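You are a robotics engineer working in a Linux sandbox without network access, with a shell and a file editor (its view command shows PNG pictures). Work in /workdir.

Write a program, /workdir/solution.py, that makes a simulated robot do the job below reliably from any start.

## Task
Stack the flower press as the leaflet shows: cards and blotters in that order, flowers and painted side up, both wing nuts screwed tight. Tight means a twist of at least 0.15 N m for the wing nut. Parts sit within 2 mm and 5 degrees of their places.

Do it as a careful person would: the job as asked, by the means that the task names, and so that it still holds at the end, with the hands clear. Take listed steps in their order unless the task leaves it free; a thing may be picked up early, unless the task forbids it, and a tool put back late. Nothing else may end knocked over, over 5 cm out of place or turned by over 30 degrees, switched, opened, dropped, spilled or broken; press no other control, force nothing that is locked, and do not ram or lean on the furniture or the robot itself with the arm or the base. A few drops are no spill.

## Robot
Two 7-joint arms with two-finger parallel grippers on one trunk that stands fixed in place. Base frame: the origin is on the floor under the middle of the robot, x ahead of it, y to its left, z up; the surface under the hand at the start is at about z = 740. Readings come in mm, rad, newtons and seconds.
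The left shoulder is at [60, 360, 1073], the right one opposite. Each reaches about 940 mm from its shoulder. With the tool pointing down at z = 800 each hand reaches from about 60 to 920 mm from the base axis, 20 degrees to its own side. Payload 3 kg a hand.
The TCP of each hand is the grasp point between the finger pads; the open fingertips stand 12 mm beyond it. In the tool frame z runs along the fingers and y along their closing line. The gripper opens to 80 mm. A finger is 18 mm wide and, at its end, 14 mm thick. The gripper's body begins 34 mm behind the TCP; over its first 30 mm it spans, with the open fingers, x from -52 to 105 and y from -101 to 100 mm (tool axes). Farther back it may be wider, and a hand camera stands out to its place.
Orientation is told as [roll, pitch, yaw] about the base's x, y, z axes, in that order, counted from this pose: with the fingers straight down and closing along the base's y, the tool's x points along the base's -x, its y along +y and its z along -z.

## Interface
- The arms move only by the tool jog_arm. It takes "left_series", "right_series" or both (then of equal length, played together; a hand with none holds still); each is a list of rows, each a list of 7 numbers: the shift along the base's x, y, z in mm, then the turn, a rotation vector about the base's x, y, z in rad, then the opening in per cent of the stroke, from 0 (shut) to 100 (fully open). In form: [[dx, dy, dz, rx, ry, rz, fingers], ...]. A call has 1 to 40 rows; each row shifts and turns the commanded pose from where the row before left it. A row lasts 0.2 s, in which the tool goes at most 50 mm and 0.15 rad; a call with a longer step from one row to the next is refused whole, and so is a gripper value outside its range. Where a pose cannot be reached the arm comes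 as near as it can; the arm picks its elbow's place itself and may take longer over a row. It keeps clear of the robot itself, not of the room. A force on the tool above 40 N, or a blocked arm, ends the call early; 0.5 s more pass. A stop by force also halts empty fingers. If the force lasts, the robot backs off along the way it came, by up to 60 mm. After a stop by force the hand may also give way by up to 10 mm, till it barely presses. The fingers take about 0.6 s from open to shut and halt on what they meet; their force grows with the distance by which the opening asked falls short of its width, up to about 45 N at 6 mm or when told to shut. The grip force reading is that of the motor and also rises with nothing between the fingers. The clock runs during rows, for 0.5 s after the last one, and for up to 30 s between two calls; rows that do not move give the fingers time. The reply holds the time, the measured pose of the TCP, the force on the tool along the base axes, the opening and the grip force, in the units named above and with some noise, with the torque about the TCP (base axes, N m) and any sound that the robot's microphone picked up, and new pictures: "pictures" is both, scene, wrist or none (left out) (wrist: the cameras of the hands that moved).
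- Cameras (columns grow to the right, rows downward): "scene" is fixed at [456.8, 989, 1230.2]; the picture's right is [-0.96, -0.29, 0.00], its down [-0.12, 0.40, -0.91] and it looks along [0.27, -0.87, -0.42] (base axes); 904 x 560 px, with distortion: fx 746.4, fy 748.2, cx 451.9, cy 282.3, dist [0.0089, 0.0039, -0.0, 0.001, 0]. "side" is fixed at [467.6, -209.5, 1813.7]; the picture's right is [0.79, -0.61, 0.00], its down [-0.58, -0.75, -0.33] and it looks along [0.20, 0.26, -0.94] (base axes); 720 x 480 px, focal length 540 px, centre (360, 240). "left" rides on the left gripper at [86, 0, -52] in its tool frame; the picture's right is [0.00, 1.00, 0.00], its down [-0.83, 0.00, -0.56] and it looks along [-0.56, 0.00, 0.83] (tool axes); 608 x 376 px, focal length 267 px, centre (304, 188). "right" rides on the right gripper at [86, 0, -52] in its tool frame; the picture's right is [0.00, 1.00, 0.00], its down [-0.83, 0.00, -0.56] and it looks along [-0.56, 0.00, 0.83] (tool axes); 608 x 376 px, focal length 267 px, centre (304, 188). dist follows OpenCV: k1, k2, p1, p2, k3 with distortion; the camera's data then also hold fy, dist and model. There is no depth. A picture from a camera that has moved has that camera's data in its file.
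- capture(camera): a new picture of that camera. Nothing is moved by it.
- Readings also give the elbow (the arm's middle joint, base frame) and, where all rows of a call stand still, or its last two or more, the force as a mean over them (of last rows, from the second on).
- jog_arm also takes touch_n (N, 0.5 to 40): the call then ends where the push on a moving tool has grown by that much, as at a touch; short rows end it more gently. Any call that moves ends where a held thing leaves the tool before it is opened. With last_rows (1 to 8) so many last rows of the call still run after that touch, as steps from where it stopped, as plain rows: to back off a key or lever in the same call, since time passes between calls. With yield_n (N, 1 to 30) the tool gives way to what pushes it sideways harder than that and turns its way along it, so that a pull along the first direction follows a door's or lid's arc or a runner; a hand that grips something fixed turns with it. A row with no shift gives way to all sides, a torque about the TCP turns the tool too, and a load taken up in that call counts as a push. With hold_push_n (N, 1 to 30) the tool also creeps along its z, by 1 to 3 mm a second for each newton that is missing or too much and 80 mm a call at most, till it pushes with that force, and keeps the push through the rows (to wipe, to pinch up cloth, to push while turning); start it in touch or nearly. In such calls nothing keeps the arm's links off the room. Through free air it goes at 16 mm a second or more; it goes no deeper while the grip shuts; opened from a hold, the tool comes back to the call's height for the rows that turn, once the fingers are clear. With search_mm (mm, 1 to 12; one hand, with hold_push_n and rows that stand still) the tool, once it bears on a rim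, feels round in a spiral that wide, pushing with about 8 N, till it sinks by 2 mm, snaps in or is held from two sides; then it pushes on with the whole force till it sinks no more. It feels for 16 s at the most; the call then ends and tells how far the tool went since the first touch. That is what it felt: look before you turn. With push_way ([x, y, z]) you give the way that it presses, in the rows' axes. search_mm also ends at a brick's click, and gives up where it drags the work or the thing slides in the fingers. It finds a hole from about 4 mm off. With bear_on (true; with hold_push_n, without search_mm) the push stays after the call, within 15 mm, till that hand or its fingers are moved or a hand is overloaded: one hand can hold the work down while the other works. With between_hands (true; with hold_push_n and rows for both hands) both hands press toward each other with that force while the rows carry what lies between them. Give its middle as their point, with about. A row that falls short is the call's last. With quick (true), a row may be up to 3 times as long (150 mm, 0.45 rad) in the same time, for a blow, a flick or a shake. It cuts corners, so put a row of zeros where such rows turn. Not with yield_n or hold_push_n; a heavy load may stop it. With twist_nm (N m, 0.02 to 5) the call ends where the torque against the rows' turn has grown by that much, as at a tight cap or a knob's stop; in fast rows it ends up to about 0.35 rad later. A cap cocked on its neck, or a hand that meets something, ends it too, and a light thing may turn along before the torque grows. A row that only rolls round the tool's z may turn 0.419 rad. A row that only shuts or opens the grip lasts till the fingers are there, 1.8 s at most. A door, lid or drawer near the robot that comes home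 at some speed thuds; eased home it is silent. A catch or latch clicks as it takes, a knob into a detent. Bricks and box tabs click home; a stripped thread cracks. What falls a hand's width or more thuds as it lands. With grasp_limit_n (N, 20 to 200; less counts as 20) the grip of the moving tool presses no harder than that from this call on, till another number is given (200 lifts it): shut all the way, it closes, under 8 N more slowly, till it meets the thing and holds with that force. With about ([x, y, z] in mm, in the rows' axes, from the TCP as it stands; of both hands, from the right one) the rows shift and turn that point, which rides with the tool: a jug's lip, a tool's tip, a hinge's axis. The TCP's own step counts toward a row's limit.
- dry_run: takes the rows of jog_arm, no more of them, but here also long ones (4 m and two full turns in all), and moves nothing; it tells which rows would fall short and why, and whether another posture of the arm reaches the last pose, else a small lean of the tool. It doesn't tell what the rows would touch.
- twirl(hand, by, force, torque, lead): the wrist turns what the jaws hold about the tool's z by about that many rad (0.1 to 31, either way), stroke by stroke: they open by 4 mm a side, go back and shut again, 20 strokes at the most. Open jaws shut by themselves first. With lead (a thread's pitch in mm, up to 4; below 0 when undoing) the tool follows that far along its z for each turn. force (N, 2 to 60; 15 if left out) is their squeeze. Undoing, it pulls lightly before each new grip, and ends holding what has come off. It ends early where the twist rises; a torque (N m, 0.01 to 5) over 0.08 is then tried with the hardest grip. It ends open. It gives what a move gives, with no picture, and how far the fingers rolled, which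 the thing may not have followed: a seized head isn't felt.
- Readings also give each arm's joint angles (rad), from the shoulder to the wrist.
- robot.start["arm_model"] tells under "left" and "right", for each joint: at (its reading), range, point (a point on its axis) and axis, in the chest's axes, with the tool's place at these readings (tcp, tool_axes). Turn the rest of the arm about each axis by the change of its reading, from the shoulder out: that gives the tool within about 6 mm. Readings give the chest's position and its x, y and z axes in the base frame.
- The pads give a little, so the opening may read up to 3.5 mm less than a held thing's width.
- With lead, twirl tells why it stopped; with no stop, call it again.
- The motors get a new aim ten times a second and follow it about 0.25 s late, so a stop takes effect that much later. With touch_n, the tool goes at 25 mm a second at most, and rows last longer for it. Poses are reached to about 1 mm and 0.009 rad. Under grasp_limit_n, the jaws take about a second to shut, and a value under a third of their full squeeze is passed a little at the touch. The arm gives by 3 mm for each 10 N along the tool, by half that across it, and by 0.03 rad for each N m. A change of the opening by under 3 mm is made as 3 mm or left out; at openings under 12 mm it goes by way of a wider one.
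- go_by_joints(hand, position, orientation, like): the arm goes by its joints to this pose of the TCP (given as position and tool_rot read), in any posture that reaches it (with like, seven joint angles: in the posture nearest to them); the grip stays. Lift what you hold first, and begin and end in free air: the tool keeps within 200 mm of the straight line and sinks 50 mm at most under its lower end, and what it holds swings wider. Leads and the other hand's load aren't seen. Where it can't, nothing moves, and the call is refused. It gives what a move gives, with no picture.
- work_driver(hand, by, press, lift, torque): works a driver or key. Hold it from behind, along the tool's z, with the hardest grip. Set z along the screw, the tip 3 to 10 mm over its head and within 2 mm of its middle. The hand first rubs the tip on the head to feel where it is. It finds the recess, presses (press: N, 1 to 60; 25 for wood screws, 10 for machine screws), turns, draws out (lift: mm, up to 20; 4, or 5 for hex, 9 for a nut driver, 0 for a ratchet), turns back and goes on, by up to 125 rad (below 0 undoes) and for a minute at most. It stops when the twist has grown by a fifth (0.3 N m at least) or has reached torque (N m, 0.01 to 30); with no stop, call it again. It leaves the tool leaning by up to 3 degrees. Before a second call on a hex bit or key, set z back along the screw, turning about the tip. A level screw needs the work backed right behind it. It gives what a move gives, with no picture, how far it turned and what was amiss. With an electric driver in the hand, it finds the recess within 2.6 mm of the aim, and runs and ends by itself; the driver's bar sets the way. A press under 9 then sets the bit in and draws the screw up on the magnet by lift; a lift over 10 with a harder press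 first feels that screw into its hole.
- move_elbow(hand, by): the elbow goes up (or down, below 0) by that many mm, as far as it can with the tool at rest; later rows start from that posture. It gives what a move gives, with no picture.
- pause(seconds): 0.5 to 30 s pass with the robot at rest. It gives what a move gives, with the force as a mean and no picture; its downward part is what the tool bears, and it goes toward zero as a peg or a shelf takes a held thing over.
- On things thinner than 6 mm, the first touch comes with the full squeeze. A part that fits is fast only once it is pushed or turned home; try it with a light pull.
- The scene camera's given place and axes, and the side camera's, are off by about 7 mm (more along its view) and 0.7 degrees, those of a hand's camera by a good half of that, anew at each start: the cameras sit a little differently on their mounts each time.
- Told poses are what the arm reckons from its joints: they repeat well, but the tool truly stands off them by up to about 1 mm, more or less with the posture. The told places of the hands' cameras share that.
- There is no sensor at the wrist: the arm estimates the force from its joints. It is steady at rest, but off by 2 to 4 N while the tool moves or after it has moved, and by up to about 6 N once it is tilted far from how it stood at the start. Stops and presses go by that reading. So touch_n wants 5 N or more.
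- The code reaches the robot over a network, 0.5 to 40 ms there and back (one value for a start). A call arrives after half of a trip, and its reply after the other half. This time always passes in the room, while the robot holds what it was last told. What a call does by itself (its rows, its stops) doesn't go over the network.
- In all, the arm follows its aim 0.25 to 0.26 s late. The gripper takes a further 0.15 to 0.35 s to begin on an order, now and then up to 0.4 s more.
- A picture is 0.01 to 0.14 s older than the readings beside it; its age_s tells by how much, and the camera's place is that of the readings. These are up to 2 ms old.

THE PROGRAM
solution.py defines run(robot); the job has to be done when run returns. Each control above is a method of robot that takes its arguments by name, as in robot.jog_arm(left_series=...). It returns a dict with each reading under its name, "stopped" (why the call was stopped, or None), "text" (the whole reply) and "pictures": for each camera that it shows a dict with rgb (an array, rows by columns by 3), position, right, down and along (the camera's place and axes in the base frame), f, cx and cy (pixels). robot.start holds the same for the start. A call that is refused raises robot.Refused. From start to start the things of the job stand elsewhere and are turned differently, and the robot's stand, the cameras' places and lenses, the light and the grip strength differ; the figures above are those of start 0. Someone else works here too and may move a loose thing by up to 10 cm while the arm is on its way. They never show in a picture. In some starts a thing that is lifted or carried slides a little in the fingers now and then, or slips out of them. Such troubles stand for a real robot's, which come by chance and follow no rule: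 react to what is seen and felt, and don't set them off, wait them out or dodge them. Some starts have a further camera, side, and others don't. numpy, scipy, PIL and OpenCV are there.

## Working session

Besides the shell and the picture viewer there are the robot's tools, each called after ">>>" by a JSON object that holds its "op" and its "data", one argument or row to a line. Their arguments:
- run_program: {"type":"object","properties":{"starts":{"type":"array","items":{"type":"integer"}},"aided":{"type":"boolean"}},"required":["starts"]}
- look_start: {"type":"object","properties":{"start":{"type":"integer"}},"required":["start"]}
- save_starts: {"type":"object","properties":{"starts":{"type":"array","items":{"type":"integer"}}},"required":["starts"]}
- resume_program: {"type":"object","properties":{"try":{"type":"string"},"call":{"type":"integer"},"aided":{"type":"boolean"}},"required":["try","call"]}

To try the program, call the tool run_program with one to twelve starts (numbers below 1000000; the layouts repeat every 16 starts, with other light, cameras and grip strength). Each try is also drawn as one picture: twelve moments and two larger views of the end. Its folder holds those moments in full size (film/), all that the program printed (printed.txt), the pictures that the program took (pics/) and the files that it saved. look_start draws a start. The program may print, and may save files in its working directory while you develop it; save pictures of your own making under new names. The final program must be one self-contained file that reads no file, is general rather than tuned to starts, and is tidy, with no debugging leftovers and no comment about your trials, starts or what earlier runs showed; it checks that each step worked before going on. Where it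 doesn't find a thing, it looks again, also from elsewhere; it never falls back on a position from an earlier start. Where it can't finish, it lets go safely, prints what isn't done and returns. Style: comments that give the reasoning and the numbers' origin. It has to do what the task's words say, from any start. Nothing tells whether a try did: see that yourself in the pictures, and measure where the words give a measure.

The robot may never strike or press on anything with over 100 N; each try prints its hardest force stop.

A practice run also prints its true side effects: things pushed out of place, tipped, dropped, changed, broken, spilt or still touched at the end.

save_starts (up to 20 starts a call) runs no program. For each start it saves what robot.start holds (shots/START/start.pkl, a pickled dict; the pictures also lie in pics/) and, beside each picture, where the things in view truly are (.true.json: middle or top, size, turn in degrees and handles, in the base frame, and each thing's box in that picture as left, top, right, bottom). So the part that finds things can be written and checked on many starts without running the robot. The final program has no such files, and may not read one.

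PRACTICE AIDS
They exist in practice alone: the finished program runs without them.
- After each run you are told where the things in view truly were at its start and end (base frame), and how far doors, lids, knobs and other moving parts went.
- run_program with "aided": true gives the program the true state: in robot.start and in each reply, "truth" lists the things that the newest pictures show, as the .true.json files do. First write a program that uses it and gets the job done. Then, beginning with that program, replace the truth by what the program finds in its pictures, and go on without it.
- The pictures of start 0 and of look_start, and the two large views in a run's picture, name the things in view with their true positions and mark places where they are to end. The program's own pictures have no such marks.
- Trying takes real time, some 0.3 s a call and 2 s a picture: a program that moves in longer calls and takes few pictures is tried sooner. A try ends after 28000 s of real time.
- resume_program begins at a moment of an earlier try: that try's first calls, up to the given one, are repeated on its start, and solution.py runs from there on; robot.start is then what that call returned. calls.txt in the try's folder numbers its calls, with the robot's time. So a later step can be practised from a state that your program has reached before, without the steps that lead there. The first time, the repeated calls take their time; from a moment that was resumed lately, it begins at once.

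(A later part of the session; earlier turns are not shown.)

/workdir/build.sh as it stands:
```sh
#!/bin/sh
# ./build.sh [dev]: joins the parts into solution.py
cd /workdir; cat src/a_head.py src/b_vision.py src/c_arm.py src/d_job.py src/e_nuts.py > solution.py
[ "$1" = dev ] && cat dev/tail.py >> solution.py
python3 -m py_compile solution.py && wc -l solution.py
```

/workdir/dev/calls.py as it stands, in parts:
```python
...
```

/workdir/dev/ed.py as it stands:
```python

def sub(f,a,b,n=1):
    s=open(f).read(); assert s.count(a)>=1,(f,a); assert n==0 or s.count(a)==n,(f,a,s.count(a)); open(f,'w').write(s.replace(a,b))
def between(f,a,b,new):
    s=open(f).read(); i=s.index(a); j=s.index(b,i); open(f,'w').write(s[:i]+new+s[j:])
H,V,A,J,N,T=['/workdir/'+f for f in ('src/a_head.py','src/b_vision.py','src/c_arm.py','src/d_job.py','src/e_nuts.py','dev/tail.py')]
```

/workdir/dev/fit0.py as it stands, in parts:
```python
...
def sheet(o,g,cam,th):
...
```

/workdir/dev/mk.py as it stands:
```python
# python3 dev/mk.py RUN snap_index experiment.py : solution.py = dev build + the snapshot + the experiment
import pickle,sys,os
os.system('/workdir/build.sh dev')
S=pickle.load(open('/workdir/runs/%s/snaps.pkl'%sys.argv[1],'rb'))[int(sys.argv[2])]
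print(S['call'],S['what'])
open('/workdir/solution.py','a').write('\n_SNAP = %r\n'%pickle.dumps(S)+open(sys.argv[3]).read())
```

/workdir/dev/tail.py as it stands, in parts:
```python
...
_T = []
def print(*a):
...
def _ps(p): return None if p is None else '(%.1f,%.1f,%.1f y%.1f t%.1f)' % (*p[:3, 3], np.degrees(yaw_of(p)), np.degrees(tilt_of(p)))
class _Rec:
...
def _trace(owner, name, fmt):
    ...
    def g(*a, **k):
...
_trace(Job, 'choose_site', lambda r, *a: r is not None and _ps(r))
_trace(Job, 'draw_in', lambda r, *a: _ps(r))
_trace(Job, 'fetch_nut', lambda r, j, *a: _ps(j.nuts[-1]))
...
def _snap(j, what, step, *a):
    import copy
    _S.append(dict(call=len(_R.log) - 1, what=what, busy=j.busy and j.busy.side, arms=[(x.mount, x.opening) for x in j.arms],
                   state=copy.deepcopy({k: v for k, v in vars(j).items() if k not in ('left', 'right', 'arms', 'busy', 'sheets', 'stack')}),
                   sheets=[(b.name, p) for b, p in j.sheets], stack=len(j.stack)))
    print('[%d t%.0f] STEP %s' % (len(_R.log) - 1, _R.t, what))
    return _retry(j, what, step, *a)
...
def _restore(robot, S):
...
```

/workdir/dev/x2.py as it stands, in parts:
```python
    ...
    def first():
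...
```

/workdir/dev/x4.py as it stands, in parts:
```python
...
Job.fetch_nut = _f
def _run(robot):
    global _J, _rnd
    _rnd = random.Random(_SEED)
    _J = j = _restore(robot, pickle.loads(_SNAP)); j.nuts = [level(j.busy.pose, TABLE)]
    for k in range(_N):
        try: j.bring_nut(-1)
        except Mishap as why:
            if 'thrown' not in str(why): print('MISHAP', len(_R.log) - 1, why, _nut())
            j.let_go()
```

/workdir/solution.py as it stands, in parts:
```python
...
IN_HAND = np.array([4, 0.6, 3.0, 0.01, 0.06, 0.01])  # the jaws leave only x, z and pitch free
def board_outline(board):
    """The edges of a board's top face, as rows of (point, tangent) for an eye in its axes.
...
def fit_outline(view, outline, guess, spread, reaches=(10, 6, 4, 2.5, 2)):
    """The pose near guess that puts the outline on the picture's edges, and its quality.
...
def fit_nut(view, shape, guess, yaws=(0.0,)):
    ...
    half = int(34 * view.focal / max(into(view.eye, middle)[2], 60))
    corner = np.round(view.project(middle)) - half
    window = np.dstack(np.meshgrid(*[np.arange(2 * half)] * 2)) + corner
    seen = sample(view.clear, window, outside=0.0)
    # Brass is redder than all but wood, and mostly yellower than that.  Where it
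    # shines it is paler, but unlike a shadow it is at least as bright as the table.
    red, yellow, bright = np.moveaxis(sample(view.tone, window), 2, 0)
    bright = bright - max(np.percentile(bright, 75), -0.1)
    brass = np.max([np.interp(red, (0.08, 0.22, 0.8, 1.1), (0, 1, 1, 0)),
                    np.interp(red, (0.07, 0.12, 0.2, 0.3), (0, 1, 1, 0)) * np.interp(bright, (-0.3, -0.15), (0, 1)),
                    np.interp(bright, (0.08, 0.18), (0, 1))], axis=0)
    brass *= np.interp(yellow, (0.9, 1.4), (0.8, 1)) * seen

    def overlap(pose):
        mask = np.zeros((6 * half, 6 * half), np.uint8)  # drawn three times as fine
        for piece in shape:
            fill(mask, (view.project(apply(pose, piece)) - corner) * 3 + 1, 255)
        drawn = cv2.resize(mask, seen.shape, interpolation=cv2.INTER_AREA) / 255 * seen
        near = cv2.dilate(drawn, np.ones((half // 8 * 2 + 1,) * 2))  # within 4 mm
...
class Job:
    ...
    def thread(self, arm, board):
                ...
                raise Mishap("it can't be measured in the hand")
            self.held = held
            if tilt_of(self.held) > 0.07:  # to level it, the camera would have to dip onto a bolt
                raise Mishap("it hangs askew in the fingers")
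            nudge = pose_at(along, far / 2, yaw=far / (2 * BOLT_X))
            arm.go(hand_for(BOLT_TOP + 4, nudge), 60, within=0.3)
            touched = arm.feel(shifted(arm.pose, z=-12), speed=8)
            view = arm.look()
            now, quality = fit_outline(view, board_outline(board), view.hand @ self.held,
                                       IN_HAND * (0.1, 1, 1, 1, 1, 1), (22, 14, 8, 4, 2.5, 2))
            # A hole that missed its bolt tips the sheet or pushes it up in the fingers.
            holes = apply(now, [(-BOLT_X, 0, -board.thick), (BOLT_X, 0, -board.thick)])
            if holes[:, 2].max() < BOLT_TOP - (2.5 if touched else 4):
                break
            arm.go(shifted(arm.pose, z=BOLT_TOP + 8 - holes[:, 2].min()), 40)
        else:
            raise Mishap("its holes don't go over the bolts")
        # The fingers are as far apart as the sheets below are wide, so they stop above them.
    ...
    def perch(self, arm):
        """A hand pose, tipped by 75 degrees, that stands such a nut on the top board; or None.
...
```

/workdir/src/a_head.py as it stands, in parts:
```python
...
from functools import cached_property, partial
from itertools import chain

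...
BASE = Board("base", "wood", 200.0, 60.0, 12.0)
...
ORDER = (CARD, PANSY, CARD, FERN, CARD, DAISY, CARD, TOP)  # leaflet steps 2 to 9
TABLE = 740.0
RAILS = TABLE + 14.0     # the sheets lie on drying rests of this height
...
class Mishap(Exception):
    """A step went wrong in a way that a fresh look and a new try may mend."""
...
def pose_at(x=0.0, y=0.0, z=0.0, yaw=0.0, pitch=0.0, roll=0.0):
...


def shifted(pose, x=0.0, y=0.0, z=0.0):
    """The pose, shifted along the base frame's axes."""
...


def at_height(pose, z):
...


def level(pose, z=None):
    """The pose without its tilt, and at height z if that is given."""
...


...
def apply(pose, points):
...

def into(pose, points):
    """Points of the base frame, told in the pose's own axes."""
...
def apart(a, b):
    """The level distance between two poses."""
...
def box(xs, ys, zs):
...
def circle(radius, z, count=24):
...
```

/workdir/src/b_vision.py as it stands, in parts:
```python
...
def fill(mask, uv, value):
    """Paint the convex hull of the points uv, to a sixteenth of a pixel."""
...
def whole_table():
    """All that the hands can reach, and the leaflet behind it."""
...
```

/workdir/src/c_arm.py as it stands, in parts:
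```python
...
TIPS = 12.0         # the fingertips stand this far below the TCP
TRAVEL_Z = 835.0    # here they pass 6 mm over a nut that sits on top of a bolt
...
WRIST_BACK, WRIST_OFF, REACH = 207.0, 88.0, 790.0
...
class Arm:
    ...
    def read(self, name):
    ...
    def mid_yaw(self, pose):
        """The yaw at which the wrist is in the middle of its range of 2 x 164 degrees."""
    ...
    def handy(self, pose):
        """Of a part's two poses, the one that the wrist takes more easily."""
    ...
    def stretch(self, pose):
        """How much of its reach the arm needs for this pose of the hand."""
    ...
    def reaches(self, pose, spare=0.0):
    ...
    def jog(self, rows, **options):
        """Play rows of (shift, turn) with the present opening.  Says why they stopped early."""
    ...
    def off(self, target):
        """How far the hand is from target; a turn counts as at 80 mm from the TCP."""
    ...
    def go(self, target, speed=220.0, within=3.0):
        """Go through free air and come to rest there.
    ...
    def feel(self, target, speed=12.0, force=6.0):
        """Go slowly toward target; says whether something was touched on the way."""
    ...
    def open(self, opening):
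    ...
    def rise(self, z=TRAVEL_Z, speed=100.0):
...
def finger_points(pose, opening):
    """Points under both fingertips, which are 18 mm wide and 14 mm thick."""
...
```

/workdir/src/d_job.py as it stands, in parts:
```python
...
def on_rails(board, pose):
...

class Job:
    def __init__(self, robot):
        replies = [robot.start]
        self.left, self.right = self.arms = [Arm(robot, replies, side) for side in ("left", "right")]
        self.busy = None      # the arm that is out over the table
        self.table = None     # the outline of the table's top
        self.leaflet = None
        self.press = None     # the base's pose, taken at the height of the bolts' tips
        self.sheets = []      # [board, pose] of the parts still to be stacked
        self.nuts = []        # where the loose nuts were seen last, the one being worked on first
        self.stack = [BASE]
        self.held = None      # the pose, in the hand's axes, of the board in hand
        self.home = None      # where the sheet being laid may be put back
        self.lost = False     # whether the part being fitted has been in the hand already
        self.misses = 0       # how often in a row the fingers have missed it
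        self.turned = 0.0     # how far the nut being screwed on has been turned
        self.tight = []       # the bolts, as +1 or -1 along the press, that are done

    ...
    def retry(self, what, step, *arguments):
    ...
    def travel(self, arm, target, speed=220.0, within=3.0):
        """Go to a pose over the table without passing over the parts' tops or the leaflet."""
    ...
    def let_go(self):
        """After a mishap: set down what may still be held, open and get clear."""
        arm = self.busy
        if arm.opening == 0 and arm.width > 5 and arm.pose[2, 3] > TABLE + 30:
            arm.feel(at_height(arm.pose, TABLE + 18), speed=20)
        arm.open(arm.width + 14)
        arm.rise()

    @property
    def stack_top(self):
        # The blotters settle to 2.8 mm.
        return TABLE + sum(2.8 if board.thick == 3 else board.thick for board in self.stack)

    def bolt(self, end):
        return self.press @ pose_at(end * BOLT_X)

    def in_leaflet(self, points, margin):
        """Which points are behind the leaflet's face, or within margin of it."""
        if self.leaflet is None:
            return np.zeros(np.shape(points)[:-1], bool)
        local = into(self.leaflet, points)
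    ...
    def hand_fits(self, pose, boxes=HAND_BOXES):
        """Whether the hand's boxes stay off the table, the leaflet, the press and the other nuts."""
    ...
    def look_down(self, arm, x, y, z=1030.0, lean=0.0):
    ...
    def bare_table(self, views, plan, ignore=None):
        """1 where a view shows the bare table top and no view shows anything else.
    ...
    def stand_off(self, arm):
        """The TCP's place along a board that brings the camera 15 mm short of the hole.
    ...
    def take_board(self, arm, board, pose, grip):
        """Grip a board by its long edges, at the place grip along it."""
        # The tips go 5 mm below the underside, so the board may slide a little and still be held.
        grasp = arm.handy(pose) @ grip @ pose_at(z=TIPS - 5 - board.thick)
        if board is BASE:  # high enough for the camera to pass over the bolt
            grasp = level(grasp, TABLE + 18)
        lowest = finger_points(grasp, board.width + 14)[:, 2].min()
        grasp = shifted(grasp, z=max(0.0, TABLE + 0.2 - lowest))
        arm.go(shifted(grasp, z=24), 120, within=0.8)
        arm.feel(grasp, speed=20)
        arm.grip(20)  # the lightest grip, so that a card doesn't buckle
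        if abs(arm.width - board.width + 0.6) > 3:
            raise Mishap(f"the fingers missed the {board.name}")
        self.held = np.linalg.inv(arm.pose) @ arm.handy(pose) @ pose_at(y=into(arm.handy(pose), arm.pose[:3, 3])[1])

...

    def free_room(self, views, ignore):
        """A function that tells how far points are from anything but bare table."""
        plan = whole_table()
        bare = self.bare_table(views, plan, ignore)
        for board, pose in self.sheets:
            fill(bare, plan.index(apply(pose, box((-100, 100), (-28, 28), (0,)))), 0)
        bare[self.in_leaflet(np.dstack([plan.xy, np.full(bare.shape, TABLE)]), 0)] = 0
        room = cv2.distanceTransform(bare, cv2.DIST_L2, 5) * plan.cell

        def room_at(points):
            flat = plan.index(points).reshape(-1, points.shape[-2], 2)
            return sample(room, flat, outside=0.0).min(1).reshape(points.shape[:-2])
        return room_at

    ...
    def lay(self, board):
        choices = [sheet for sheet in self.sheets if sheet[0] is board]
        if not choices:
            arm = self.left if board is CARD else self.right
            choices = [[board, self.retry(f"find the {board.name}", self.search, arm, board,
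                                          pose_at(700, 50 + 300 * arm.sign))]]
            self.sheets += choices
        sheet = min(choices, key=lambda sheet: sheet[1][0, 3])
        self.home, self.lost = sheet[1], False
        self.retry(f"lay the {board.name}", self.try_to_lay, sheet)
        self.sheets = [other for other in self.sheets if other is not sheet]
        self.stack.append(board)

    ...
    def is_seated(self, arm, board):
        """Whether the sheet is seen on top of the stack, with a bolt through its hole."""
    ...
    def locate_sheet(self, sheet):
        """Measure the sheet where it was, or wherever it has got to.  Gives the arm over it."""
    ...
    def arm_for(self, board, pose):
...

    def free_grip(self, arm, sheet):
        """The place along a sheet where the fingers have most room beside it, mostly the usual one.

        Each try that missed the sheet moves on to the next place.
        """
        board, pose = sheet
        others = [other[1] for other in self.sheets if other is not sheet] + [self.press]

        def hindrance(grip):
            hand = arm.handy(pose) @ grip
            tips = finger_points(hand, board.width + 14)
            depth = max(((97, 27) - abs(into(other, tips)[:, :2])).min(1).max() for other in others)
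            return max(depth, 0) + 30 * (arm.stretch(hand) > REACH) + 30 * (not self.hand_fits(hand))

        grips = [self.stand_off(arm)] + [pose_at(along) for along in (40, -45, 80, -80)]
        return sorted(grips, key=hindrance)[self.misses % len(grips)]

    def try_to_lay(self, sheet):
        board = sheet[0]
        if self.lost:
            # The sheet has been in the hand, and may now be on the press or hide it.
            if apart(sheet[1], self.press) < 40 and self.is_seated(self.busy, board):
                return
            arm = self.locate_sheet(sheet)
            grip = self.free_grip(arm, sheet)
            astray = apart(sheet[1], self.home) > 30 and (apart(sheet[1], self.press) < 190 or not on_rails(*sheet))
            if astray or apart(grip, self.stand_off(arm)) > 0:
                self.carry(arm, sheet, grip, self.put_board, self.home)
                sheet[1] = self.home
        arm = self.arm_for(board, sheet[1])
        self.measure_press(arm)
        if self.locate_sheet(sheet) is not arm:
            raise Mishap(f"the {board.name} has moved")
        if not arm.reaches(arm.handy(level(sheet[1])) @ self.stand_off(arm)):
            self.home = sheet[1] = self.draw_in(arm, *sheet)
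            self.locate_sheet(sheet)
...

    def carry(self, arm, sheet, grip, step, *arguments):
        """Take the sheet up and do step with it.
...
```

```bash
cd /workdir && cp -r src /tmp/src_before_drag && python3 - <<'EOF'
exec(open('/workdir/dev/ed.py').read())
sub(J, '''class Job:
    def __init__''', '''def grasp_of(arm, board, pose, grip):
    """The hand's pose for gripping a board by its long edges, at the place grip along it."""
    # The tips go 5 mm below the underside, so the board may slide a little and still be held.
    return arm.handy(pose) @ grip @ pose_at(z=TIPS - 5 - board.thick)


def off_the_table(hand, opening):
    """The hand's pose, raised as far as the fingertips need to miss the table."""
    return shifted(hand, z=max(0.0, TABLE + 0.2 - finger_points(hand, opening)[:, 2].min()))


class Job:
    def __init__''')
between(J, '''        """Grip a board by its long edges, at the place grip along it."""''', '''        arm.go(shifted(grasp, z=24), 120, within=0.8)''', '''        grasp = off_the_table(grasp_of(arm, board, pose, grip), board.width + 14)
        if board is BASE:  # high enough for the camera to pass over the bolt
            grasp = level(grasp, TABLE + 18)
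''')
sub(J, '''    def free_room(self, views, ignore):
        """A function that tells how far points are from anything but bare table."""
        plan = whole_table()
        bare = self.bare_table(views, plan, ignore)
        for board, pose in self.sheets:
            fill(''', '''    def free_room(self, views, ignore):
        """A function that tells how far points are from anything but bare table."""
        plan = whole_table()
        bare = self.bare_table(views, plan, ignore)
        for pose in self.other_sheets:
            fill(''')
between(J, '    def free_grip(self, arm, sheet):', '        arm = self.arm_for(board, sheet[1])\n        self.measure_press', '''    def free_grips(self, arm, board, pose):
        """The places along a sheet where it can be gripped as it lies, those with most room first."""
        others = self.other_sheets + [at_height(self.press, self.stack_top)]
        found = []
        for grip in [self.stand_off(arm)] + [pose_at(along) for along in (40, -45, 80, -80)]:
            hand = grasp_of(arm, board, pose, grip)
            tips = finger_points(hand, board.width + 14)
            local = np.concatenate([into(other, tips) for other in others])
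            depth = ((97, 27) - abs(local[:, :2])).min(1)  # how far a tip is over another board
            # What the tips land on must leave them at least a millimetre of the sheet's edge.
            short = max(TABLE - tips[:, 2].min(), -local[depth > 0, 2].min(initial=0.0))
            if short < board.thick + 4 and arm.stretch(hand) <= REACH and self.hand_fits(shifted(hand, z=max(short, 0))):
                found.append((max(depth.max(), 0), grip))
        return [grip for _, grip in sorted(found, key=lambda entry: entry[0])]

    def drag_clear(self, arm, board, pose):
        """Draw a fallen sheet away from what it leans on, with the shut fingertips on its face.

        The pads hold better than the table does, so a push of 6 N is enough.
        Gives where the sheet should then lie.
        """
        view = self.look_down(arm, pose[0, 3] - 90, pose[1, 3])
        room_at = self.free_room([view], apply(pose, box((-105, 105), (-35, 35), (0, -board.thick))))
        flat = level(pose, TABLE + board.thick)
        rim = apply(flat, box(np.linspace(-97, 97, 9), (-27, 27), (0,)))[:, None]

        def merit(way):
            """In mm: the room round the sheet afterward, how far it goes downhill, and any lack of reach."""
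            return (np.minimum(room_at(rim + way), 25).mean() + way @ pose[:3, 2]
                    - max(arm.stretch(shifted(flat, *way)) + 15 - REACH, 0))

        way = max(circle(50, 0), key=merit)
        for along, turn in box((0, 40, -40, 70, -70), np.radians((0, 30, -30, 60, -60, 90, -90, 130, -130)), (0,))[:, :2]:
            start = pose_at(*apply(pose, (along, 0, 0)) + way / 6 + (0, 0, TIPS), arm.mid_yaw(pose) + turn)
            low = at_height(start, flat[2, 3] + TIPS)
            if all(arm.reaches(hand) and self.hand_fits(hand)
                   for hand in (start, shifted(low, *way / 2), shifted(low, *way))):
                break
        else:
            raise Mishap(f"there is no room to get at the {board.name}")
        arm.opening = 0.0
        self.travel(arm, at_height(start, TRAVEL_Z))
        arm.go(shifted(start, z=22), 80)
        arm.feel(shifted(low, z=-2))
        arm.jog([(*way / 20, 0, 0, 0)] * 20, hold_push_n=6)
        arm.rise()
        return shifted(flat, *way)

    def recover(self, sheet):
        """Find a sheet that has fallen or slid, and put it back on its rest unless it can be laid from there."""
        board = sheet[0]
        for _ in range(4):
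            arm = self.locate_sheet(sheet)
            grips = self.free_grips(arm, *sheet)[self.misses:2]  # each miss rules out the best one
            if grips:
                break
            sheet[1], self.misses = self.drag_clear(arm, *sheet), 0
        else:
            raise Mishap(f"the {board.name} can't be got at")
        astray = apart(sheet[1], self.home) > 30 and (apart(sheet[1], self.press) < 190 or not on_rails(*sheet))
        if astray or apart(grips[0], self.stand_off(arm)) > 0:
            self.carry(arm, sheet, grips[0], self.put_board, self.home)
            sheet[1] = self.home

    def try_to_lay(self, sheet):
        board = sheet[0]
        if self.lost:
            # The sheet has been in the hand, and may now be on the press or hide it.
            if apart(sheet[1], self.press) < 40 and self.is_seated(self.busy, board):
                return
            self.recover(sheet)
''')
sub(J, '''        self.sheets = []      # [board, pose] of the parts still to be stacked
''', '''        self.sheets = []      # [board, pose] of the parts still to be stacked
        self.sheet = None     # the one of them that is being laid
''')
sub(J, '''    def bolt(self, end):''', '''    @property
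    def other_sheets(self):
        return [sheet[1] for sheet in self.sheets if sheet is not self.sheet]

    def bolt(self, end):''')
sub(J, '''        sheet = min(choices, key=lambda sheet: sheet[1][0, 3])
        self.home, self.lost''', '''        self.sheet = sheet = min(choices, key=lambda sheet: sheet[1][0, 3])
        self.home, self.lost''')
sub(T, "_trace(Job, 'draw_in'", "_trace(Job, 'drag_clear', lambda r, *a: _ps(r))\n_trace(Job, 'free_grips', lambda r, *a: [round(g[0, 3]) for g in r])\n_trace(Job, 'draw_in'")
sub(T, "'sheets', 'stack')}", "'sheets', 'sheet', 'stack')}")
open('/workdir/dev/x6.py','w').write('''
def _run(robot):
    S = pickle.loads(_SNAP); j = _restore(robot, S)
    board = ORDER[len(j.stack) - 1]
    j.sheet = sheet = min([s for s in j.sheets if s[0] is board], key=lambda s: s[1][0, 3])
    j.home, j.lost = sheet[1], True
    j.let_go()
    sheet[1] = level(j.busy.pose @ np.linalg.inv(j.stand_off(j.busy)), RAILS + board.thick)
    j.retry('lay', j.try_to_lay, sheet)
    print('\\\\n'.join(l for l in _T if l.startswith('[')).replace('[', '').replace('\\\\n', ' | ')[:1500])
    for l in _T[:14]:
        if l.startswith('['): builtins.print(l)
'''.replace("    print('\\\\n'.join(l for l in _T if l.startswith('[')).replace('[', '').replace('\\\\n', ' | ')[:1500])\n", ""))
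EOF
cat dev/x6.py; python3 dev/mk.py 035_start18 5 dev/x6.py
```

```text
def _run(robot):
    S = pickle.loads(_SNAP); j = _restore(robot, S)
    board = ORDER[len(j.stack) - 1]
    j.sheet = sheet = min([s for s in j.sheets if s[0] is board], key=lambda s: s[1][0, 3])
    j.home, j.lost = sheet[1], True
    j.let_go()
    sheet[1] = level(j.busy.pose @ np.linalg.inv(j.stand_off(j.busy)), RAILS + board.thick)
    j.retry('lay', j.try_to_lay, sheet)
    for l in _T[:14]:
        if l.startswith('['): builtins.print(l)
1776 solution.py
256 lay the card
```

>>> {"op": "resume_program", "data": {
  "try": "035_start18",
  "call": 270,
  "aided": true
}}

```text
start 18: the program ran to its end; ended at 833 s after 267 calls; force stops 0; side effects: none; picture: runs/036_start18/film.png
truly, at the start (base frame, mm): press base middle [707.0, 98.0, 768.0], turned 11.0 degrees; press card middle [516.0, 374.0, 756.0], turned -85.0 degrees; pansy blotter middle [689.0, -137.0, 755.0], turned -100.0 degrees; press card middle [602.0, 384.0, 756.0], turned -84.0 degrees; fern blotter middle [520.0, -103.0, 755.0], turned -101.0 degrees; press card middle [687.0, 394.0, 756.0], turned -83.0 degrees; daisy blotter middle [605.0, -120.0, 755.0], turned -103.0 degrees; press card middle [773.0, 404.0, 756.0], turned -82.0 degrees; top board middle [773.0, -154.0, 759.0], turned -102.0 degrees; wing nut middle [662.0, 237.0, 750.0], turned 176.0 degrees; wing nut middle [539.0, 154.0, 750.0], turned 93.0 degrees; drying rest middle [647.0, -129.0, 747.0], turned -102.0 degrees; drying rest middle [645.0, 389.0, 747.0], turned -83.0 degrees
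truly, at the end (base frame, mm): press base middle [678.0, 77.0, 768.0], turned 11.0 degrees; press card middle [678.0, 76.0, 754.0], turned 11.0 degrees; pansy blotter middle [678.0, 77.0, 757.0], turned -169.0 degrees; press card middle [679.0, 77.0, 761.0], turned 11.0 degrees; fern blotter middle [680.0, 76.0, 764.0], turned -169.0 degrees; press card middle [679.0, 77.0, 768.0], turned 11.0 degrees; daisy blotter middle [608.0, -120.0, 755.0], turned -103.0 degrees; press card middle [773.0, 404.0, 756.0], turned -82.0 degrees; top board middle [776.0, -155.0, 759.0], turned -102.0 degrees; wing nut middle [661.0, 237.0, 750.0], turned 176.0 degrees; wing nut middle [539.0, 154.0, 750.0], turned 93.0 degrees; drying rest middle [650.0, -129.0, 747.0], turned -102.0 degrees; leaflet middle [965.0, 73.0, 873.0], turned -83.0 degrees; drying rest middle [645.0, 389.0, 747.0], turned -83.0 degrees
Trying again to lay: the card can't be got at.
Trying again to lay: the card can't be got at.
Trying again to lay: the card can't be got at.
Trying again to lay: the card can't be got at.
[4 t418] STEP lay
[6 t420] measure_stack left card None
[8 t421] measure_board card (685.9,117.8,756.9 y11.2 t41.0)
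[10 t423] measure_board card (687.6,118.1,757.3 y11.9 t40.6)
[10 t423] free_grips []
[18 t440] drag_clear (674.7,166.3,744.0 y11.9 t0.0)
[20 t442] measure_board card None
[24 t448] measure_board card (680.5,116.6,761.1 y11.1 t41.0)
[24 t448] free_grips []
[32 t463] drag_clear (667.6,164.9,744.0 y11.1 t0.0)
[34 t465] measure_board card None
[38 t470] measure_board card (680.6,117.1,761.1 y11.0 t39.0)
[38 t470] free_grips []
[46 t485] drag_clear (667.7,165.4,744.0 y11.0 t0.0)
END t=833 calls=268
```

```bash
cd /workdir && python3 dev/calls.py 036_start18 10 34 | cut -c1-220; ls runs/036_start18/pics | head -8; grep -n "drag_clear\|measure_board" runs/036_start18/trace.txt | tail -22
```

```text
10 capture []
11 l 6 [-74.4, 3.4, 194.7, -0.2] 100 [] [597.4, 117.7, 1029.1] -0.003 F [-2.7, -1.9, -0.2] tw 0.1 w 79.7  
12 capture []
13 l 10 [88.1, 8.4, -194.1, -1.2] 0 [] [686.0, 126.5, 834.6] -1.15 F [-0.4, -2.4, 0.2] tw 0.13 w 5.3  
14 l 4 [-0.5, -0.4, -43.3, -0.0] 0 [] [685.5, 126.4, 791.9] -1.148 F [-1.2, -1.3, -0.4] tw 0.02 w 0.0  
15 l 16 [-0.0, -0.3, -37.9, -0.0] 0 [6.0] [685.0, 126.4, 775.0] -1.157 F [-1.2, -2.6, 0.9] tw -0.09 w 0.0 stopped in row 10  
16 l 20 [-12.9, 48.3, 0.0, 0.0] 0 [6] [673.8, 171.3, 751.8] -1.159 F [-2.5, -5.8, 7.5] tw -0.01 w 0.0  
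17 l 6 [0.0, 0.0, 83.2, 0.0] 0 [] [673.4, 173.9, 830.8] -1.157 F [-0.6, -1.1, -0.3] tw 0.03 w 0.0  
18 l 2 [0.4, -2.6, 4.2, -0.0] 0 [] [674.0, 171.4, 835.3] -1.158 F [-2.4, -1.9, -0.8] tw -0.1 w 0.0  
19 l 11 [-13.0, -8.0, -0.3, 1.4] 85 [] [660.7, 162.9, 835.5] 0.208 F [-3.2, -1.9, 0.8] tw 0.01 w 68.2  
20 capture []
21 l 5 [-56.0, 3.4, 164.5, -0.2] 100 [] [604.1, 167.0, 999.7] 0.0 F [-0.9, -1.5, -0.4] tw -0.15 w 79.9  
22 capture []
23 l 6 [61.9, -55.6, -164.7, 0.2] 85 [] [666.5, 111.6, 835.2] 0.204 F [-2.4, -0.6, -0.4] tw 0.15 w 68.2  
24 capture []
25 l 6 [-76.0, 5.0, 194.8, -0.2] 100 [] [590.3, 116.1, 1030.3] 0.0 F [-3.2, -1.6, -1.0] tw 0.0 w 79.9  
26 capture []
27 l 6 [88.1, 8.5, -195.3, -0.6] 0 [] [678.6, 124.7, 834.3] -0.632 F [-1.8, -1.6, 0.1] tw 0.01 w 16.9  
28 l 4 [-0.2, -0.1, -39.2, -0.0] 0 [] [678.6, 124.9, 795.1] -0.632 F [-0.2, -2.6, 0.2] tw -0.11 w 0.0  
29 l 18 [-0.2, -0.3, -41.1, -0.0] 0 [6.0] [678.3, 124.5, 778.7] -0.634 F [-1.4, -3.0, 1.0] tw 0.04 w 0.0 stopped in row 10  
30 l 20 [-12.9, 48.3, 0.0, 0.0] 0 [6] [666.9, 170.5, 751.8] -0.634 F [-1.5, -9.0, 7.2] tw -0.02 w 0.0  
31 l 6 [0.0, 0.0, 83.2, 0.0] 0 [] [666.1, 173.1, 832.3] -0.634 F [-2.7, -2.7, -0.5] tw -0.13 w 0.0  
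32 l 2 [0.8, -2.6, 2.7, 0.0] 0 [] [667.1, 169.6, 834.8] -0.634 F [-0.7, -2.4, -0.6] tw 0.02 w 0.0  
33 l 7 [-13.3, -7.5, 0.2, 0.8] 85 [] [654.2, 163.1, 835.4] 0.194 F [-1.5, -1.6, 1.2] tw -0.16 w 67.5  
308_scene.json
308_scene.png
309_left.json
309_left.png
310_right.json
310_right.png
314_left.json
314_left.png
44:[146 t642] drag_clear (667.9,172.2,744.0 y11.1 t0.0)
45:[148 t644] measure_board card None
46:[152 t649] measure_board card (680.9,124.9,758.3 y11.2 t32.1)
48:[160 t665] drag_clear (668.0,173.2,744.0 y11.2 t0.0)
49:[162 t668] measure_board card None
50:[166 t672] measure_board card (678.7,126.0,759.7 y11.2 t31.5)
52:[174 t688] drag_clear (665.8,174.3,744.0 y11.2 t0.0)
54:[177 t692] measure_board card None
55:[181 t698] measure_board card (679.9,127.1,756.9 y11.4 t30.2)
57:[189 t714] drag_clear (667.0,175.4,744.0 y11.4 t0.0)
58:[191 t716] measure_board card None
59:[195 t721] measure_board card (680.2,129.2,756.8 y11.2 t28.7)
61:[203 t737] drag_clear (667.2,177.5,744.0 y11.2 t0.0)
62:[205 t740] measure_board card None
63:[209 t744] measure_board card (679.7,131.5,755.3 y11.1 t25.0)
65:[217 t760] drag_clear (666.8,179.8,744.0 y11.1 t0.0)
66:[219 t763] measure_board card None
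67:[223 t768] measure_board card (680.0,132.7,750.3 y11.2 t13.7)
69:[231 t783] drag_clear (667.1,181.0,744.0 y11.2 t0.0)
71:[234 t786] measure_board card (672.4,167.2,746.3 y11.5 t1.1)
72:[236 t788] measure_board card (672.4,167.0,746.8 y11.6 t1.6)
75:[249 t811] measure_board card (685.2,389.8,757.6 y-84.0 t0.3)
```

View /workdir/runs/036_start18/film.png

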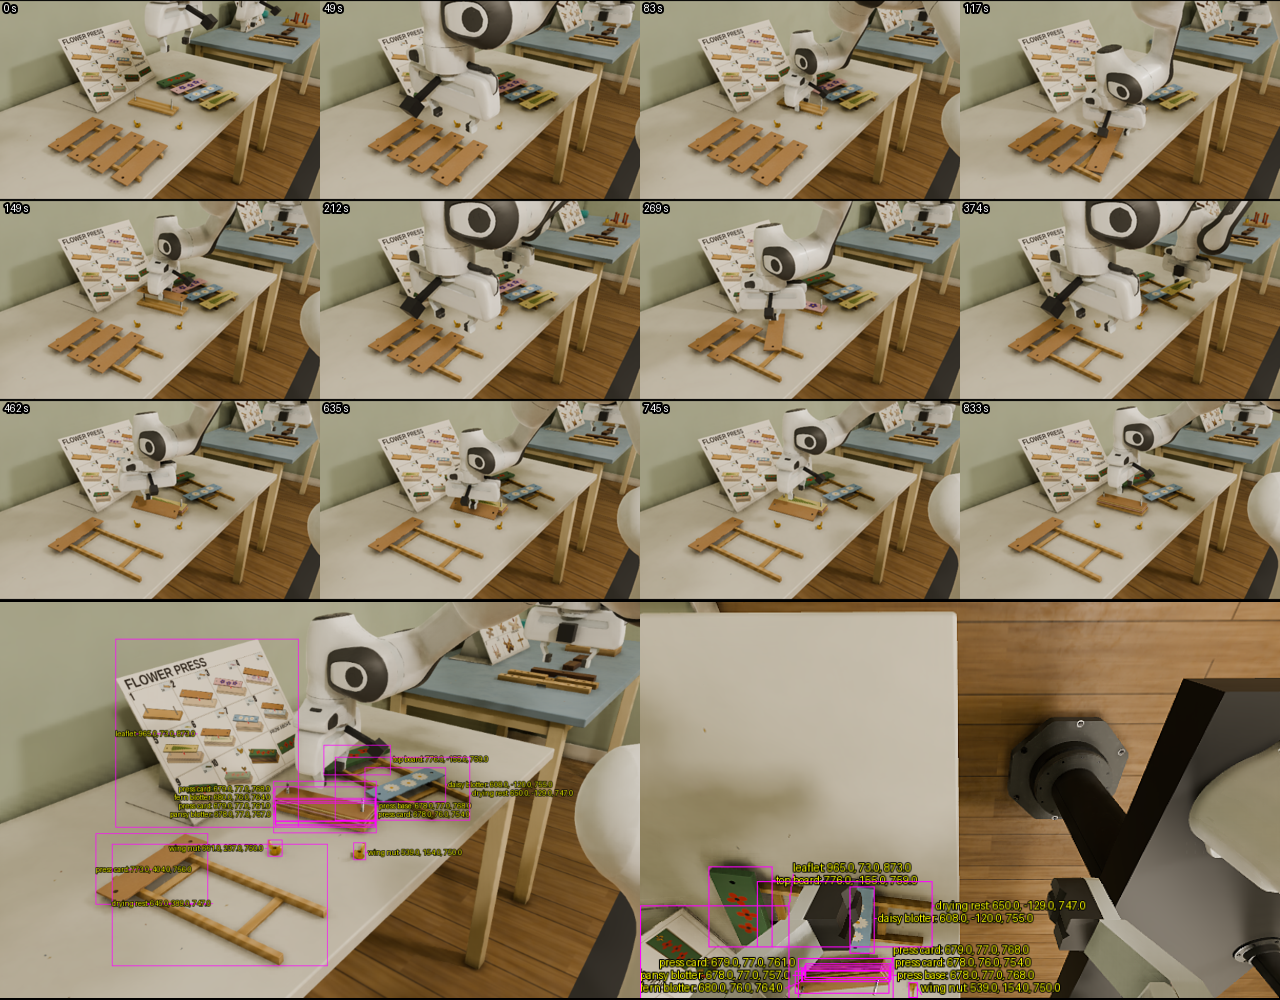

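```bash
cd /workdir && python3 - <<'EOF'
exec(open('/workdir/dev/ed.py').read())
sub(J, '''        """Draw a fallen sheet away from what it leans on, with the shut fingertips on its face.

        The pads hold better than the table does, so a push of 6 N is enough.
        Gives where the sheet should then lie.
        """''', '''        """Draw a fallen sheet away from what it leans on, with the shut fingertips on top of it.

        They bear on the upper edge of a leaning sheet; lower down they would
        only jam its foot and slide off.  Gives where it should then lie.
        """''')
between(J, '        for along, turn in box((0, 40', '            low = at_height(start', '''        uphill = np.interp(pose[2, 1], (-0.2, 0.2), (-18, 18))
        for along, turn in product((0, 40, -40, 70, -70), np.radians((0, 30, -30, 60, -60, 90, -90, 130, -130))):
            start = pose_at(*apply(pose, (along, uphill, 0)) + (0, 0, TIPS), arm.mid_yaw(pose) + turn)
''')
sub(H, 'from itertools import chain', 'from itertools import chain, product')
sub(J, '''        arm.go(shifted(start, z=22), 80)
''', '''        arm.go(shifted(start, z=18), 80)
''')
EOF
python3 dev/mk.py 035_start18 5 dev/x6.py
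```

```text
1777 solution.py
256 lay the card
```

>>> {"op": "resume_program", "data": {
  "try": "035_start18",
  "call": 270,
  "aided": true
}}

```text
start 18: the program ran to its end; ended at 507 s after 65 calls; force stops 0; side effects: none; picture: runs/037_start18/film.png
truly, at the start (base frame, mm): press base middle [707.0, 98.0, 768.0], turned 11.0 degrees; press card middle [516.0, 374.0, 756.0], turned -85.0 degrees; pansy blotter middle [689.0, -137.0, 755.0], turned -100.0 degrees; press card middle [602.0, 384.0, 756.0], turned -84.0 degrees; fern blotter middle [520.0, -103.0, 755.0], turned -101.0 degrees; press card middle [687.0, 394.0, 756.0], turned -83.0 degrees; daisy blotter middle [605.0, -120.0, 755.0], turned -103.0 degrees; press card middle [773.0, 404.0, 756.0], turned -82.0 degrees; top board middle [773.0, -154.0, 759.0], turned -102.0 degrees; wing nut middle [662.0, 237.0, 750.0], turned 176.0 degrees; wing nut middle [539.0, 154.0, 750.0], turned 93.0 degrees; drying rest middle [647.0, -129.0, 747.0], turned -102.0 degrees; drying rest middle [645.0, 389.0, 747.0], turned -83.0 degrees
truly, at the end (base frame, mm): press base middle [678.0, 77.0, 768.0], turned 11.0 degrees; press card middle [677.0, 77.0, 754.0], turned 11.0 degrees; pansy blotter middle [677.0, 76.0, 757.0], turned -169.0 degrees; press card middle [679.0, 76.0, 761.0], turned 11.0 degrees; fern blotter middle [679.0, 77.0, 764.0], turned -169.0 degrees; press card middle [678.0, 77.0, 768.0], turned 11.0 degrees; daisy blotter middle [608.0, -120.0, 755.0], turned -103.0 degrees; press card middle [773.0, 404.0, 756.0], turned -82.0 degrees; top board middle [776.0, -155.0, 759.0], turned -102.0 degrees; wing nut middle [661.0, 237.0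, 750.0], turned 176.0 degrees; wing nut middle [539.0, 154.0, 750.0], turned 93.0 degrees; drying rest middle [650.0, -129.0, 747.0], turned -102.0 degrees; leaflet middle [965.0, 73.0, 873.0], turned -83.0 degrees; drying rest middle [645.0, 389.0, 747.0], turned -83.0 degrees
[4 t418] STEP lay
[6 t420] measure_stack left card None
[8 t421] measure_board card (665.3,106.1,799.3 y17.8 t39.3)
[10 t424] measure_board card (677.7,115.2,769.0 y13.6 t45.6)
[12 t426] measure_board card (680.3,116.3,761.9 y11.5 t42.0)
[12 t426] free_grips []
[19 t440] drag_clear (667.4,164.6,744.0 y11.5 t0.0)
[21 t441] measure_board card (677.2,143.7,744.2 y11.1 t0.1)
[23 t442] measure_board card (677.9,144.1,743.6 y11.2 t0.1)
[23 t442] free_grips []
[31 t458] drag_clear (713.3,179.5,744.0 y11.2 t0.0)
[33 t460] measure_board card (712.1,176.4,743.9 y11.0 t0.2)
[33 t460] free_grips [-45, 80, -80]
[45 t480] measure_stack left fern blotter (677.5,77.3,765.6 y11.1 t0.0)
END t=507 calls=66
```

```bash
cd /workdir && python3 dev/mk.py 035_start19 2 dev/x6.py
```

```text
1777 solution.py
101 lay the pansy blotter
```

>>> {"op": "resume_program", "data": {
  "try": "035_start19",
  "call": 115,
  "aided": true
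}}

```text
start 19: the program ran to its end; ended at 253 s after 48 calls; force stops 0; side effects: none; picture: runs/038_start19/film.png
truly, at the start (base frame, mm): press base middle [686.0, 160.0, 768.0], turned 11.0 degrees; press card middle [548.0, 383.0, 756.0], turned -80.0 degrees; pansy blotter middle [725.0, -198.0, 755.0], turned -83.0 degrees; press card middle [632.0, 399.0, 756.0], turned -79.0 degrees; fern blotter middle [554.0, -214.0, 755.0], turned -84.0 degrees; press card middle [717.0, 416.0, 756.0], turned -78.0 degrees; daisy blotter middle [639.0, -206.0, 755.0], turned -86.0 degrees; press card middle [801.0, 433.0, 756.0], turned -77.0 degrees; top board middle [811.0, -190.0, 759.0], turned -85.0 degrees; wing nut middle [692.0, 39.0, 750.0], turned 98.0 degrees; wing nut middle [530.0, 159.0, 750.0], turned -83.0 degrees; drying rest middle [682.0, -202.0, 747.0], turned -85.0 degrees; drying rest middle [675.0, 408.0, 747.0], turned -79.0 degrees
truly, at the end (base frame, mm): press base middle [646.0, 120.0, 768.0], turned 11.0 degrees; press card middle [646.0, 120.0, 754.0], turned 11.0 degrees; pansy blotter middle [646.0, 119.0, 757.0], turned -169.0 degrees; press card middle [632.0, 399.0, 756.0], turned -79.0 degrees; fern blotter middle [554.0, -214.0, 755.0], turned -84.0 degrees; press card middle [717.0, 416.0, 756.0], turned -78.0 degrees; daisy blotter middle [639.0, -206.0, 755.0], turned -85.0 degrees; press card middle [801.0, 433.0, 756.0], turned -77.0 degrees; top board middle [811.0, -190.0, 759.0], turned -85.0 degrees; wing nut middle [716.0, 30.0, 746.0], turned 37.0 degrees; wing nut middle [530.0, 159.0, 750.0], turned -83.0 degrees; drying rest middle [675.0, 408.0, 747.0], turned -79.0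 degrees; drying rest middle [682.0, -202.0, 747.0], turned -85.0 degrees; leaflet middle [1037.0, 73.0, 873.0], turned -96.0 degrees
[4 t189] STEP lay
[6 t191] measure_board pansy blotter (683.8,-13.4,754.2 y45.6 t26.1)
[6 t191] free_grips []
[13 t206] drag_clear (727.1,-38.4,743.0 y45.6 t0.0)
[15 t207] measure_board pansy blotter (717.4,-39.7,742.6 y31.8 t0.5)
[17 t209] measure_board pansy blotter (717.8,-40.0,742.4 y31.9 t0.3)
[17 t209] free_grips [-13, 40, -45, -80]
[28 t227] measure_stack right card (646.0,120.7,756.0 y10.7 t0.0)
[30 t230] measure_board pansy blotter (723.9,-195.5,757.4 y96.4 t0.3)
[37 t242] measure_held (12.6,-0.0,-4.4 y-0.4 t0.7) was (12.7,-0.1,-3.7 y-0.3 t0.4)
[48 t253] measure_stack right pansy blotter (645.6,119.7,759.0 y10.3 t0.0)
END t=253 calls=49
```

```bash
cd /workdir && python3 dev/mk.py 035_start21 6 dev/x6.py
```

```text
1777 solution.py
318 lay the daisy blotter
```

>>> {"op": "resume_program", "data": {
  "try": "035_start21",
  "call": 332,
  "aided": true
}}

```text
start 21: the program ran to its end; ended at 593 s after 63 calls; force stops 0; side effects: none; picture: runs/039_start21/film.png
truly, at the start (base frame, mm): press base middle [628.0, 141.0, 768.0], turned 84.0 degrees; press card middle [538.0, 493.0, 756.0], turned -94.0 degrees; pansy blotter middle [783.0, -109.0, 755.0], turned -98.0 degrees; press card middle [624.0, 490.0, 756.0], turned -93.0 degrees; fern blotter middle [613.0, -80.0, 755.0], turned -99.0 degrees; press card middle [710.0, 487.0, 756.0], turned -92.0 degrees; daisy blotter middle [698.0, -94.0, 755.0], turned -101.0 degrees; press card middle [796.0, 483.0, 756.0], turned -91.0 degrees; top board middle [868.0, -123.0, 759.0], turned -100.0 degrees; wing nut middle [840.0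, 57.0, 750.0], turned -98.0 degrees; wing nut middle [718.0, 176.0, 750.0], turned 120.0 degrees; drying rest middle [740.0, -101.0, 747.0], turned -100.0 degrees; drying rest middle [667.0, 488.0, 747.0], turned -92.0 degrees; leaflet middle [1011.0, 230.0, 873.0], turned -94.0 degrees
truly, at the end (base frame, mm): press base middle [629.0, 132.0, 768.0], turned 84.0 degrees; press card middle [628.0, 131.0, 754.0], turned -96.0 degrees; pansy blotter middle [628.0, 132.0, 757.0], turned -96.0 degrees; press card middle [628.0, 132.0, 761.0], turned -96.0 degrees; fern blotter middle [628.0, 131.0, 764.0], turned -95.0 degrees; press card middle [628.0, 131.0, 768.0], turned -96.0 degrees; daisy blotter middle [628.0, 131.0, 771.0], turned -96.0 degrees; press card middle [796.0, 483.0, 756.0], turned -91.0 degrees; top board middle [870.0, -126.0, 759.0], turned -96.0 degrees; wing nut middle [840.0, 57.0, 750.0], turned -98.0 degrees; wing nut middle [729.0, 174.0, 750.0], turned 125.0 degrees; drying rest middle [741.0, -111.0, 747.0], turned -96.0 degrees; drying rest middle [667.0, 488.0, 747.0], turned -92.0 degrees; leaflet middle [1011.0, 230.0, 873.0], turned -94.0 degrees
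[4 t501] STEP lay
[6 t502] measure_board daisy blotter (661.7,86.5,763.0 y84.5 t46.1)
[8 t504] measure_board daisy blotter (661.7,86.4,760.5 y83.7 t38.6)
[8 t504] free_grips []
[15 t524] drag_clear (697.0,51.1,743.0 y83.7 t0.0)
[17 t528] measure_board daisy blotter (682.7,77.5,742.0 y84.1 t0.2)
[19 t529] measure_board daisy blotter (683.0,77.1,742.3 y84.1 t0.3)
[19 t529] free_grips []
[26 t547] drag_clear (708.0,33.8,743.0 y84.1 t0.0)
[28 t550] measure_board daisy blotter (704.9,52.9,742.4 y81.3 t0.2)
[30 t551] measure_board daisy blotter (704.8,52.7,742.6 y81.3 t0.2)
[30 t551] free_grips [-80]
[41 t568] measure_stack right card (628.6,132.3,769.6 y84.3 t0.0)
[43 t569] measure_stack right card (628.6,132.3,769.6 y84.4 t0.0)
END t=593 calls=64
```

```bash
cd /workdir && python3 - <<'EOF'
exec(open('/workdir/dev/ed.py').read())
import re
s=open(N).read()
s2=re.sub(r'\n *print\("  [^\n]*', '', s)
print(s.count('\n')-s2.count('\n')); open(N,'w').write(s2)
sub(T, "_trace(Job, 'draw_in'", """_trace(Job, 'nut_on_bolt', lambda r, j, *a: '%s turned %.1f' % (_ps(r), j.turned / np.pi))
_trace(Job, 'turn_nut', lambda r, j, arm, *a: '%s turned %.2f %s %s' % (r, j.turned / np.pi, arm.pose[:3, 3].round(1), arm.force))
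_trace(Job, 'draw_in'""")
EOF
./build.sh; grep -n "print(" solution.py; awk 'length > 110 {print FILENAME": "FNR": "length}' solution.py | wc -l; awk 'length > 115 {print FNR": "$0}' solution.py
python3 - <<'EOF'
import ast,re
src=open('/workdir/solution.py').read(); t=ast.parse(src)
names=set()
for n in ast.walk(t):
    if isinstance(n,(ast.FunctionDef,ast.ClassDef)): names.add(n.name)
for n in t.body:
    if isinstance(n,ast.Assign):
        for x in ast.walk(n.targets[0]):
            if isinstance(x,ast.Name): names.add(x.id)
    if isinstance(n,(ast.Import,ast.ImportFrom)):
        for a in n.names: names.add(a.asname or a.name)
for n in sorted(names):
    if len(re.findall(r'\b'+re.escape(n)+r'\b',src))<2: print('unused',n)
# unused locals / args
for f in ast.walk(t):
    if isinstance(f,ast.FunctionDef):
        st={x.id for x in ast.walk(f) if isinstance(x,ast.Name) and isinstance(x.ctx,ast.Store)}|{a.arg for a in f.args.args}
        ld={x.id for x in ast.walk(f) if isinstance(x,ast.Name) and isinstance(x.ctx,ast.Load)}
        u=st-ld-{'_','self'}
        if u: print(f.name,u)
EOF
```

```text
4
1708 solution.py
868:                print(f"Trying again to {what}: {why}.")
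1701:        print("The press is stacked and both wing nuts are tight.")
1704:        print(f"Stopped: {why}.  Not done: {', '.join(left)}.")
1708:        print(f"The hand could not be taken away: {why}.")
19
555:                     np.interp(red, (0.07, 0.12, 0.2, 0.3), (0, 1, 1, 0)) * np.interp(bright, (-0.3, -0.15), (0, 1)),
1116:         self.held = np.linalg.inv(arm.pose) @ arm.handy(pose) @ pose_at(y=into(arm.handy(pose), arm.pose[:3, 3])[1])
1269:             if short < board.thick + 4 and arm.stretch(hand) <= REACH and self.hand_fits(shifted(hand, z=max(short, 0))):
1578:                 wanted = partial(self.righting_grasps, arms=[arm for arm in self.arms if self.perch(arm) is not None])
thread {'quality'}
```

```bash
cd /workdir && python3 - <<'EOF'
exec(open('/workdir/dev/ed.py').read())
sub(V, '''    brass = np.max([np.interp(red, (0.08, 0.22, 0.8, 1.1), (0, 1, 1, 0)),
                    np.interp(red, (0.07, 0.12, 0.2, 0.3), (0, 1, 1, 0)) * np.interp(bright, (-0.3, -0.15), (0, 1)),
''', '''    pale = np.interp(red, (0.07, 0.12, 0.2, 0.3), (0, 1, 1, 0))
    brass = np.max([np.interp(red, (0.08, 0.22, 0.8, 1.1), (0, 1, 1, 0)),
                    pale * np.interp(bright, (-0.3, -0.15), (0, 1)),
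''')
sub(J, '''        self.held = np.linalg.inv(arm.pose) @ arm.handy(pose) @ pose_at(y=into(arm.handy(pose), arm.pose[:3, 3])[1])
''', '''        pose = arm.handy(pose)
        centred = pose @ pose_at(y=into(pose, arm.pose[:3, 3])[1])  # by the closing jaws
        self.held = np.linalg.inv(arm.pose) @ centred
''')
sub(J, '''            short = max(TABLE - tips[:, 2].min(), -local[depth > 0, 2].min(initial=0.0))
            if short < board.thick + 4 and arm.stretch(hand) <= REACH and self.hand_fits(shifted(hand, z=max(short, 0))):
''', '''            short = max(TABLE - tips[:, 2].min(), -local[depth > 0, 2].min(initial=0.0))
            if short < board.thick + 4 and arm.stretch(hand) <= REACH and self.hand_fits(shifted(hand, z=short)):
''')
sub(N, '''                wanted = partial(self.righting_grasps, arms=[arm for arm in self.arms if self.perch(arm) is not None])
''', '''                able = [arm for arm in self.arms if self.perch(arm) is not None]
                wanted = partial(self.righting_grasps, arms=able)
''')
sub(J, '''            now, quality = fit_outline(view, board_outline(board), view.hand @ self.held,
                                       IN_HAND * (0.1, 1, 1, 1, 1, 1), (22, 14, 8, 4, 2.5, 2))''', '''            now, _ = fit_outline(view, board_outline(board), view.hand @ self.held,
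                                 IN_HAND * (0.1, 1, 1, 1, 1, 1), (22, 14, 8, 4, 2.5, 2))''')
EOF
./build.sh; awk 'length > 110 {print FNR": "$0}' solution.py
```

```text
1712 solution.py
308:     image = plan.of(view, dark, z, unseen=0.0) * cv2.dilate(plan.of(view, green, z, unseen=0.0), np.ones((17, 17)))
331:                 if yellow.mean() > 1.15 or (colour == "glare" and yellow.max() > 0.7 and inner[labels == k].all()):
628:     return all(quality_of(view, outline, pose) > 0.8 and quality_of(view, holes, pose) > 0.6 for view in views)
968:         for _, spot in sorted((spot for view in views for spot in spot_nuts(view)), key=lambda spot: -spot[0]):
969:             if len(self.nuts) < 2 and self.may_be_nut(spot) and all(apart(spot, nut) > 25 for nut in self.nuts):
1074:             view = self.look_down(arm if arm.stretch(eye) < REACH + 60 else self.nearest_arm(eye), *eye[:3, 3])
1272:             if short < board.thick + 4 and arm.stretch(hand) <= REACH and self.hand_fits(shifted(hand, z=short)):
1294:         for along, turn in product((0, 40, -40, 70, -70), np.radians((0, 30, -30, 60, -60, 90, -90, 130, -130))):
1311:         """Find a sheet that has fallen or slid, and put it back on its rest unless it can be laid from there."""
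1321:         astray = apart(sheet[1], self.home) > 30 and (apart(sheet[1], self.press) < 190 or not on_rails(*sheet))
1420:                     if on_press == (floor > TABLE) and self.may_be_nut(spot) and not self.is_fitted(view, spot):
1425:                 nut, shape, _ = max(found, key=lambda fit: fit[2] - min(apart(fit[0], pose_at(x, y)), 60) / 400)
1483:         sight = into(at_height(self.press, self.stack_top), np.linspace(eye[:3, 3], apply(nut, (0, 0, 5)), 30))
1529:         move = next(filter(fits, sorted(moves, key=lambda move: np.hypot(*move[:2]) + 150 * abs(move[3]))), None)
1535:         skim = room_at(nut[:3, 3] + way[:, :3]) > 25 and all(self.hand_fits(moved(hand, step)) for step in way)
1609:         # From this yaw both wrists can turn half round; the look is across the arm, so it needs no more reach.
```

```bash
cd /workdir && ./build.sh dev
```

```text
1779 solution.py
```

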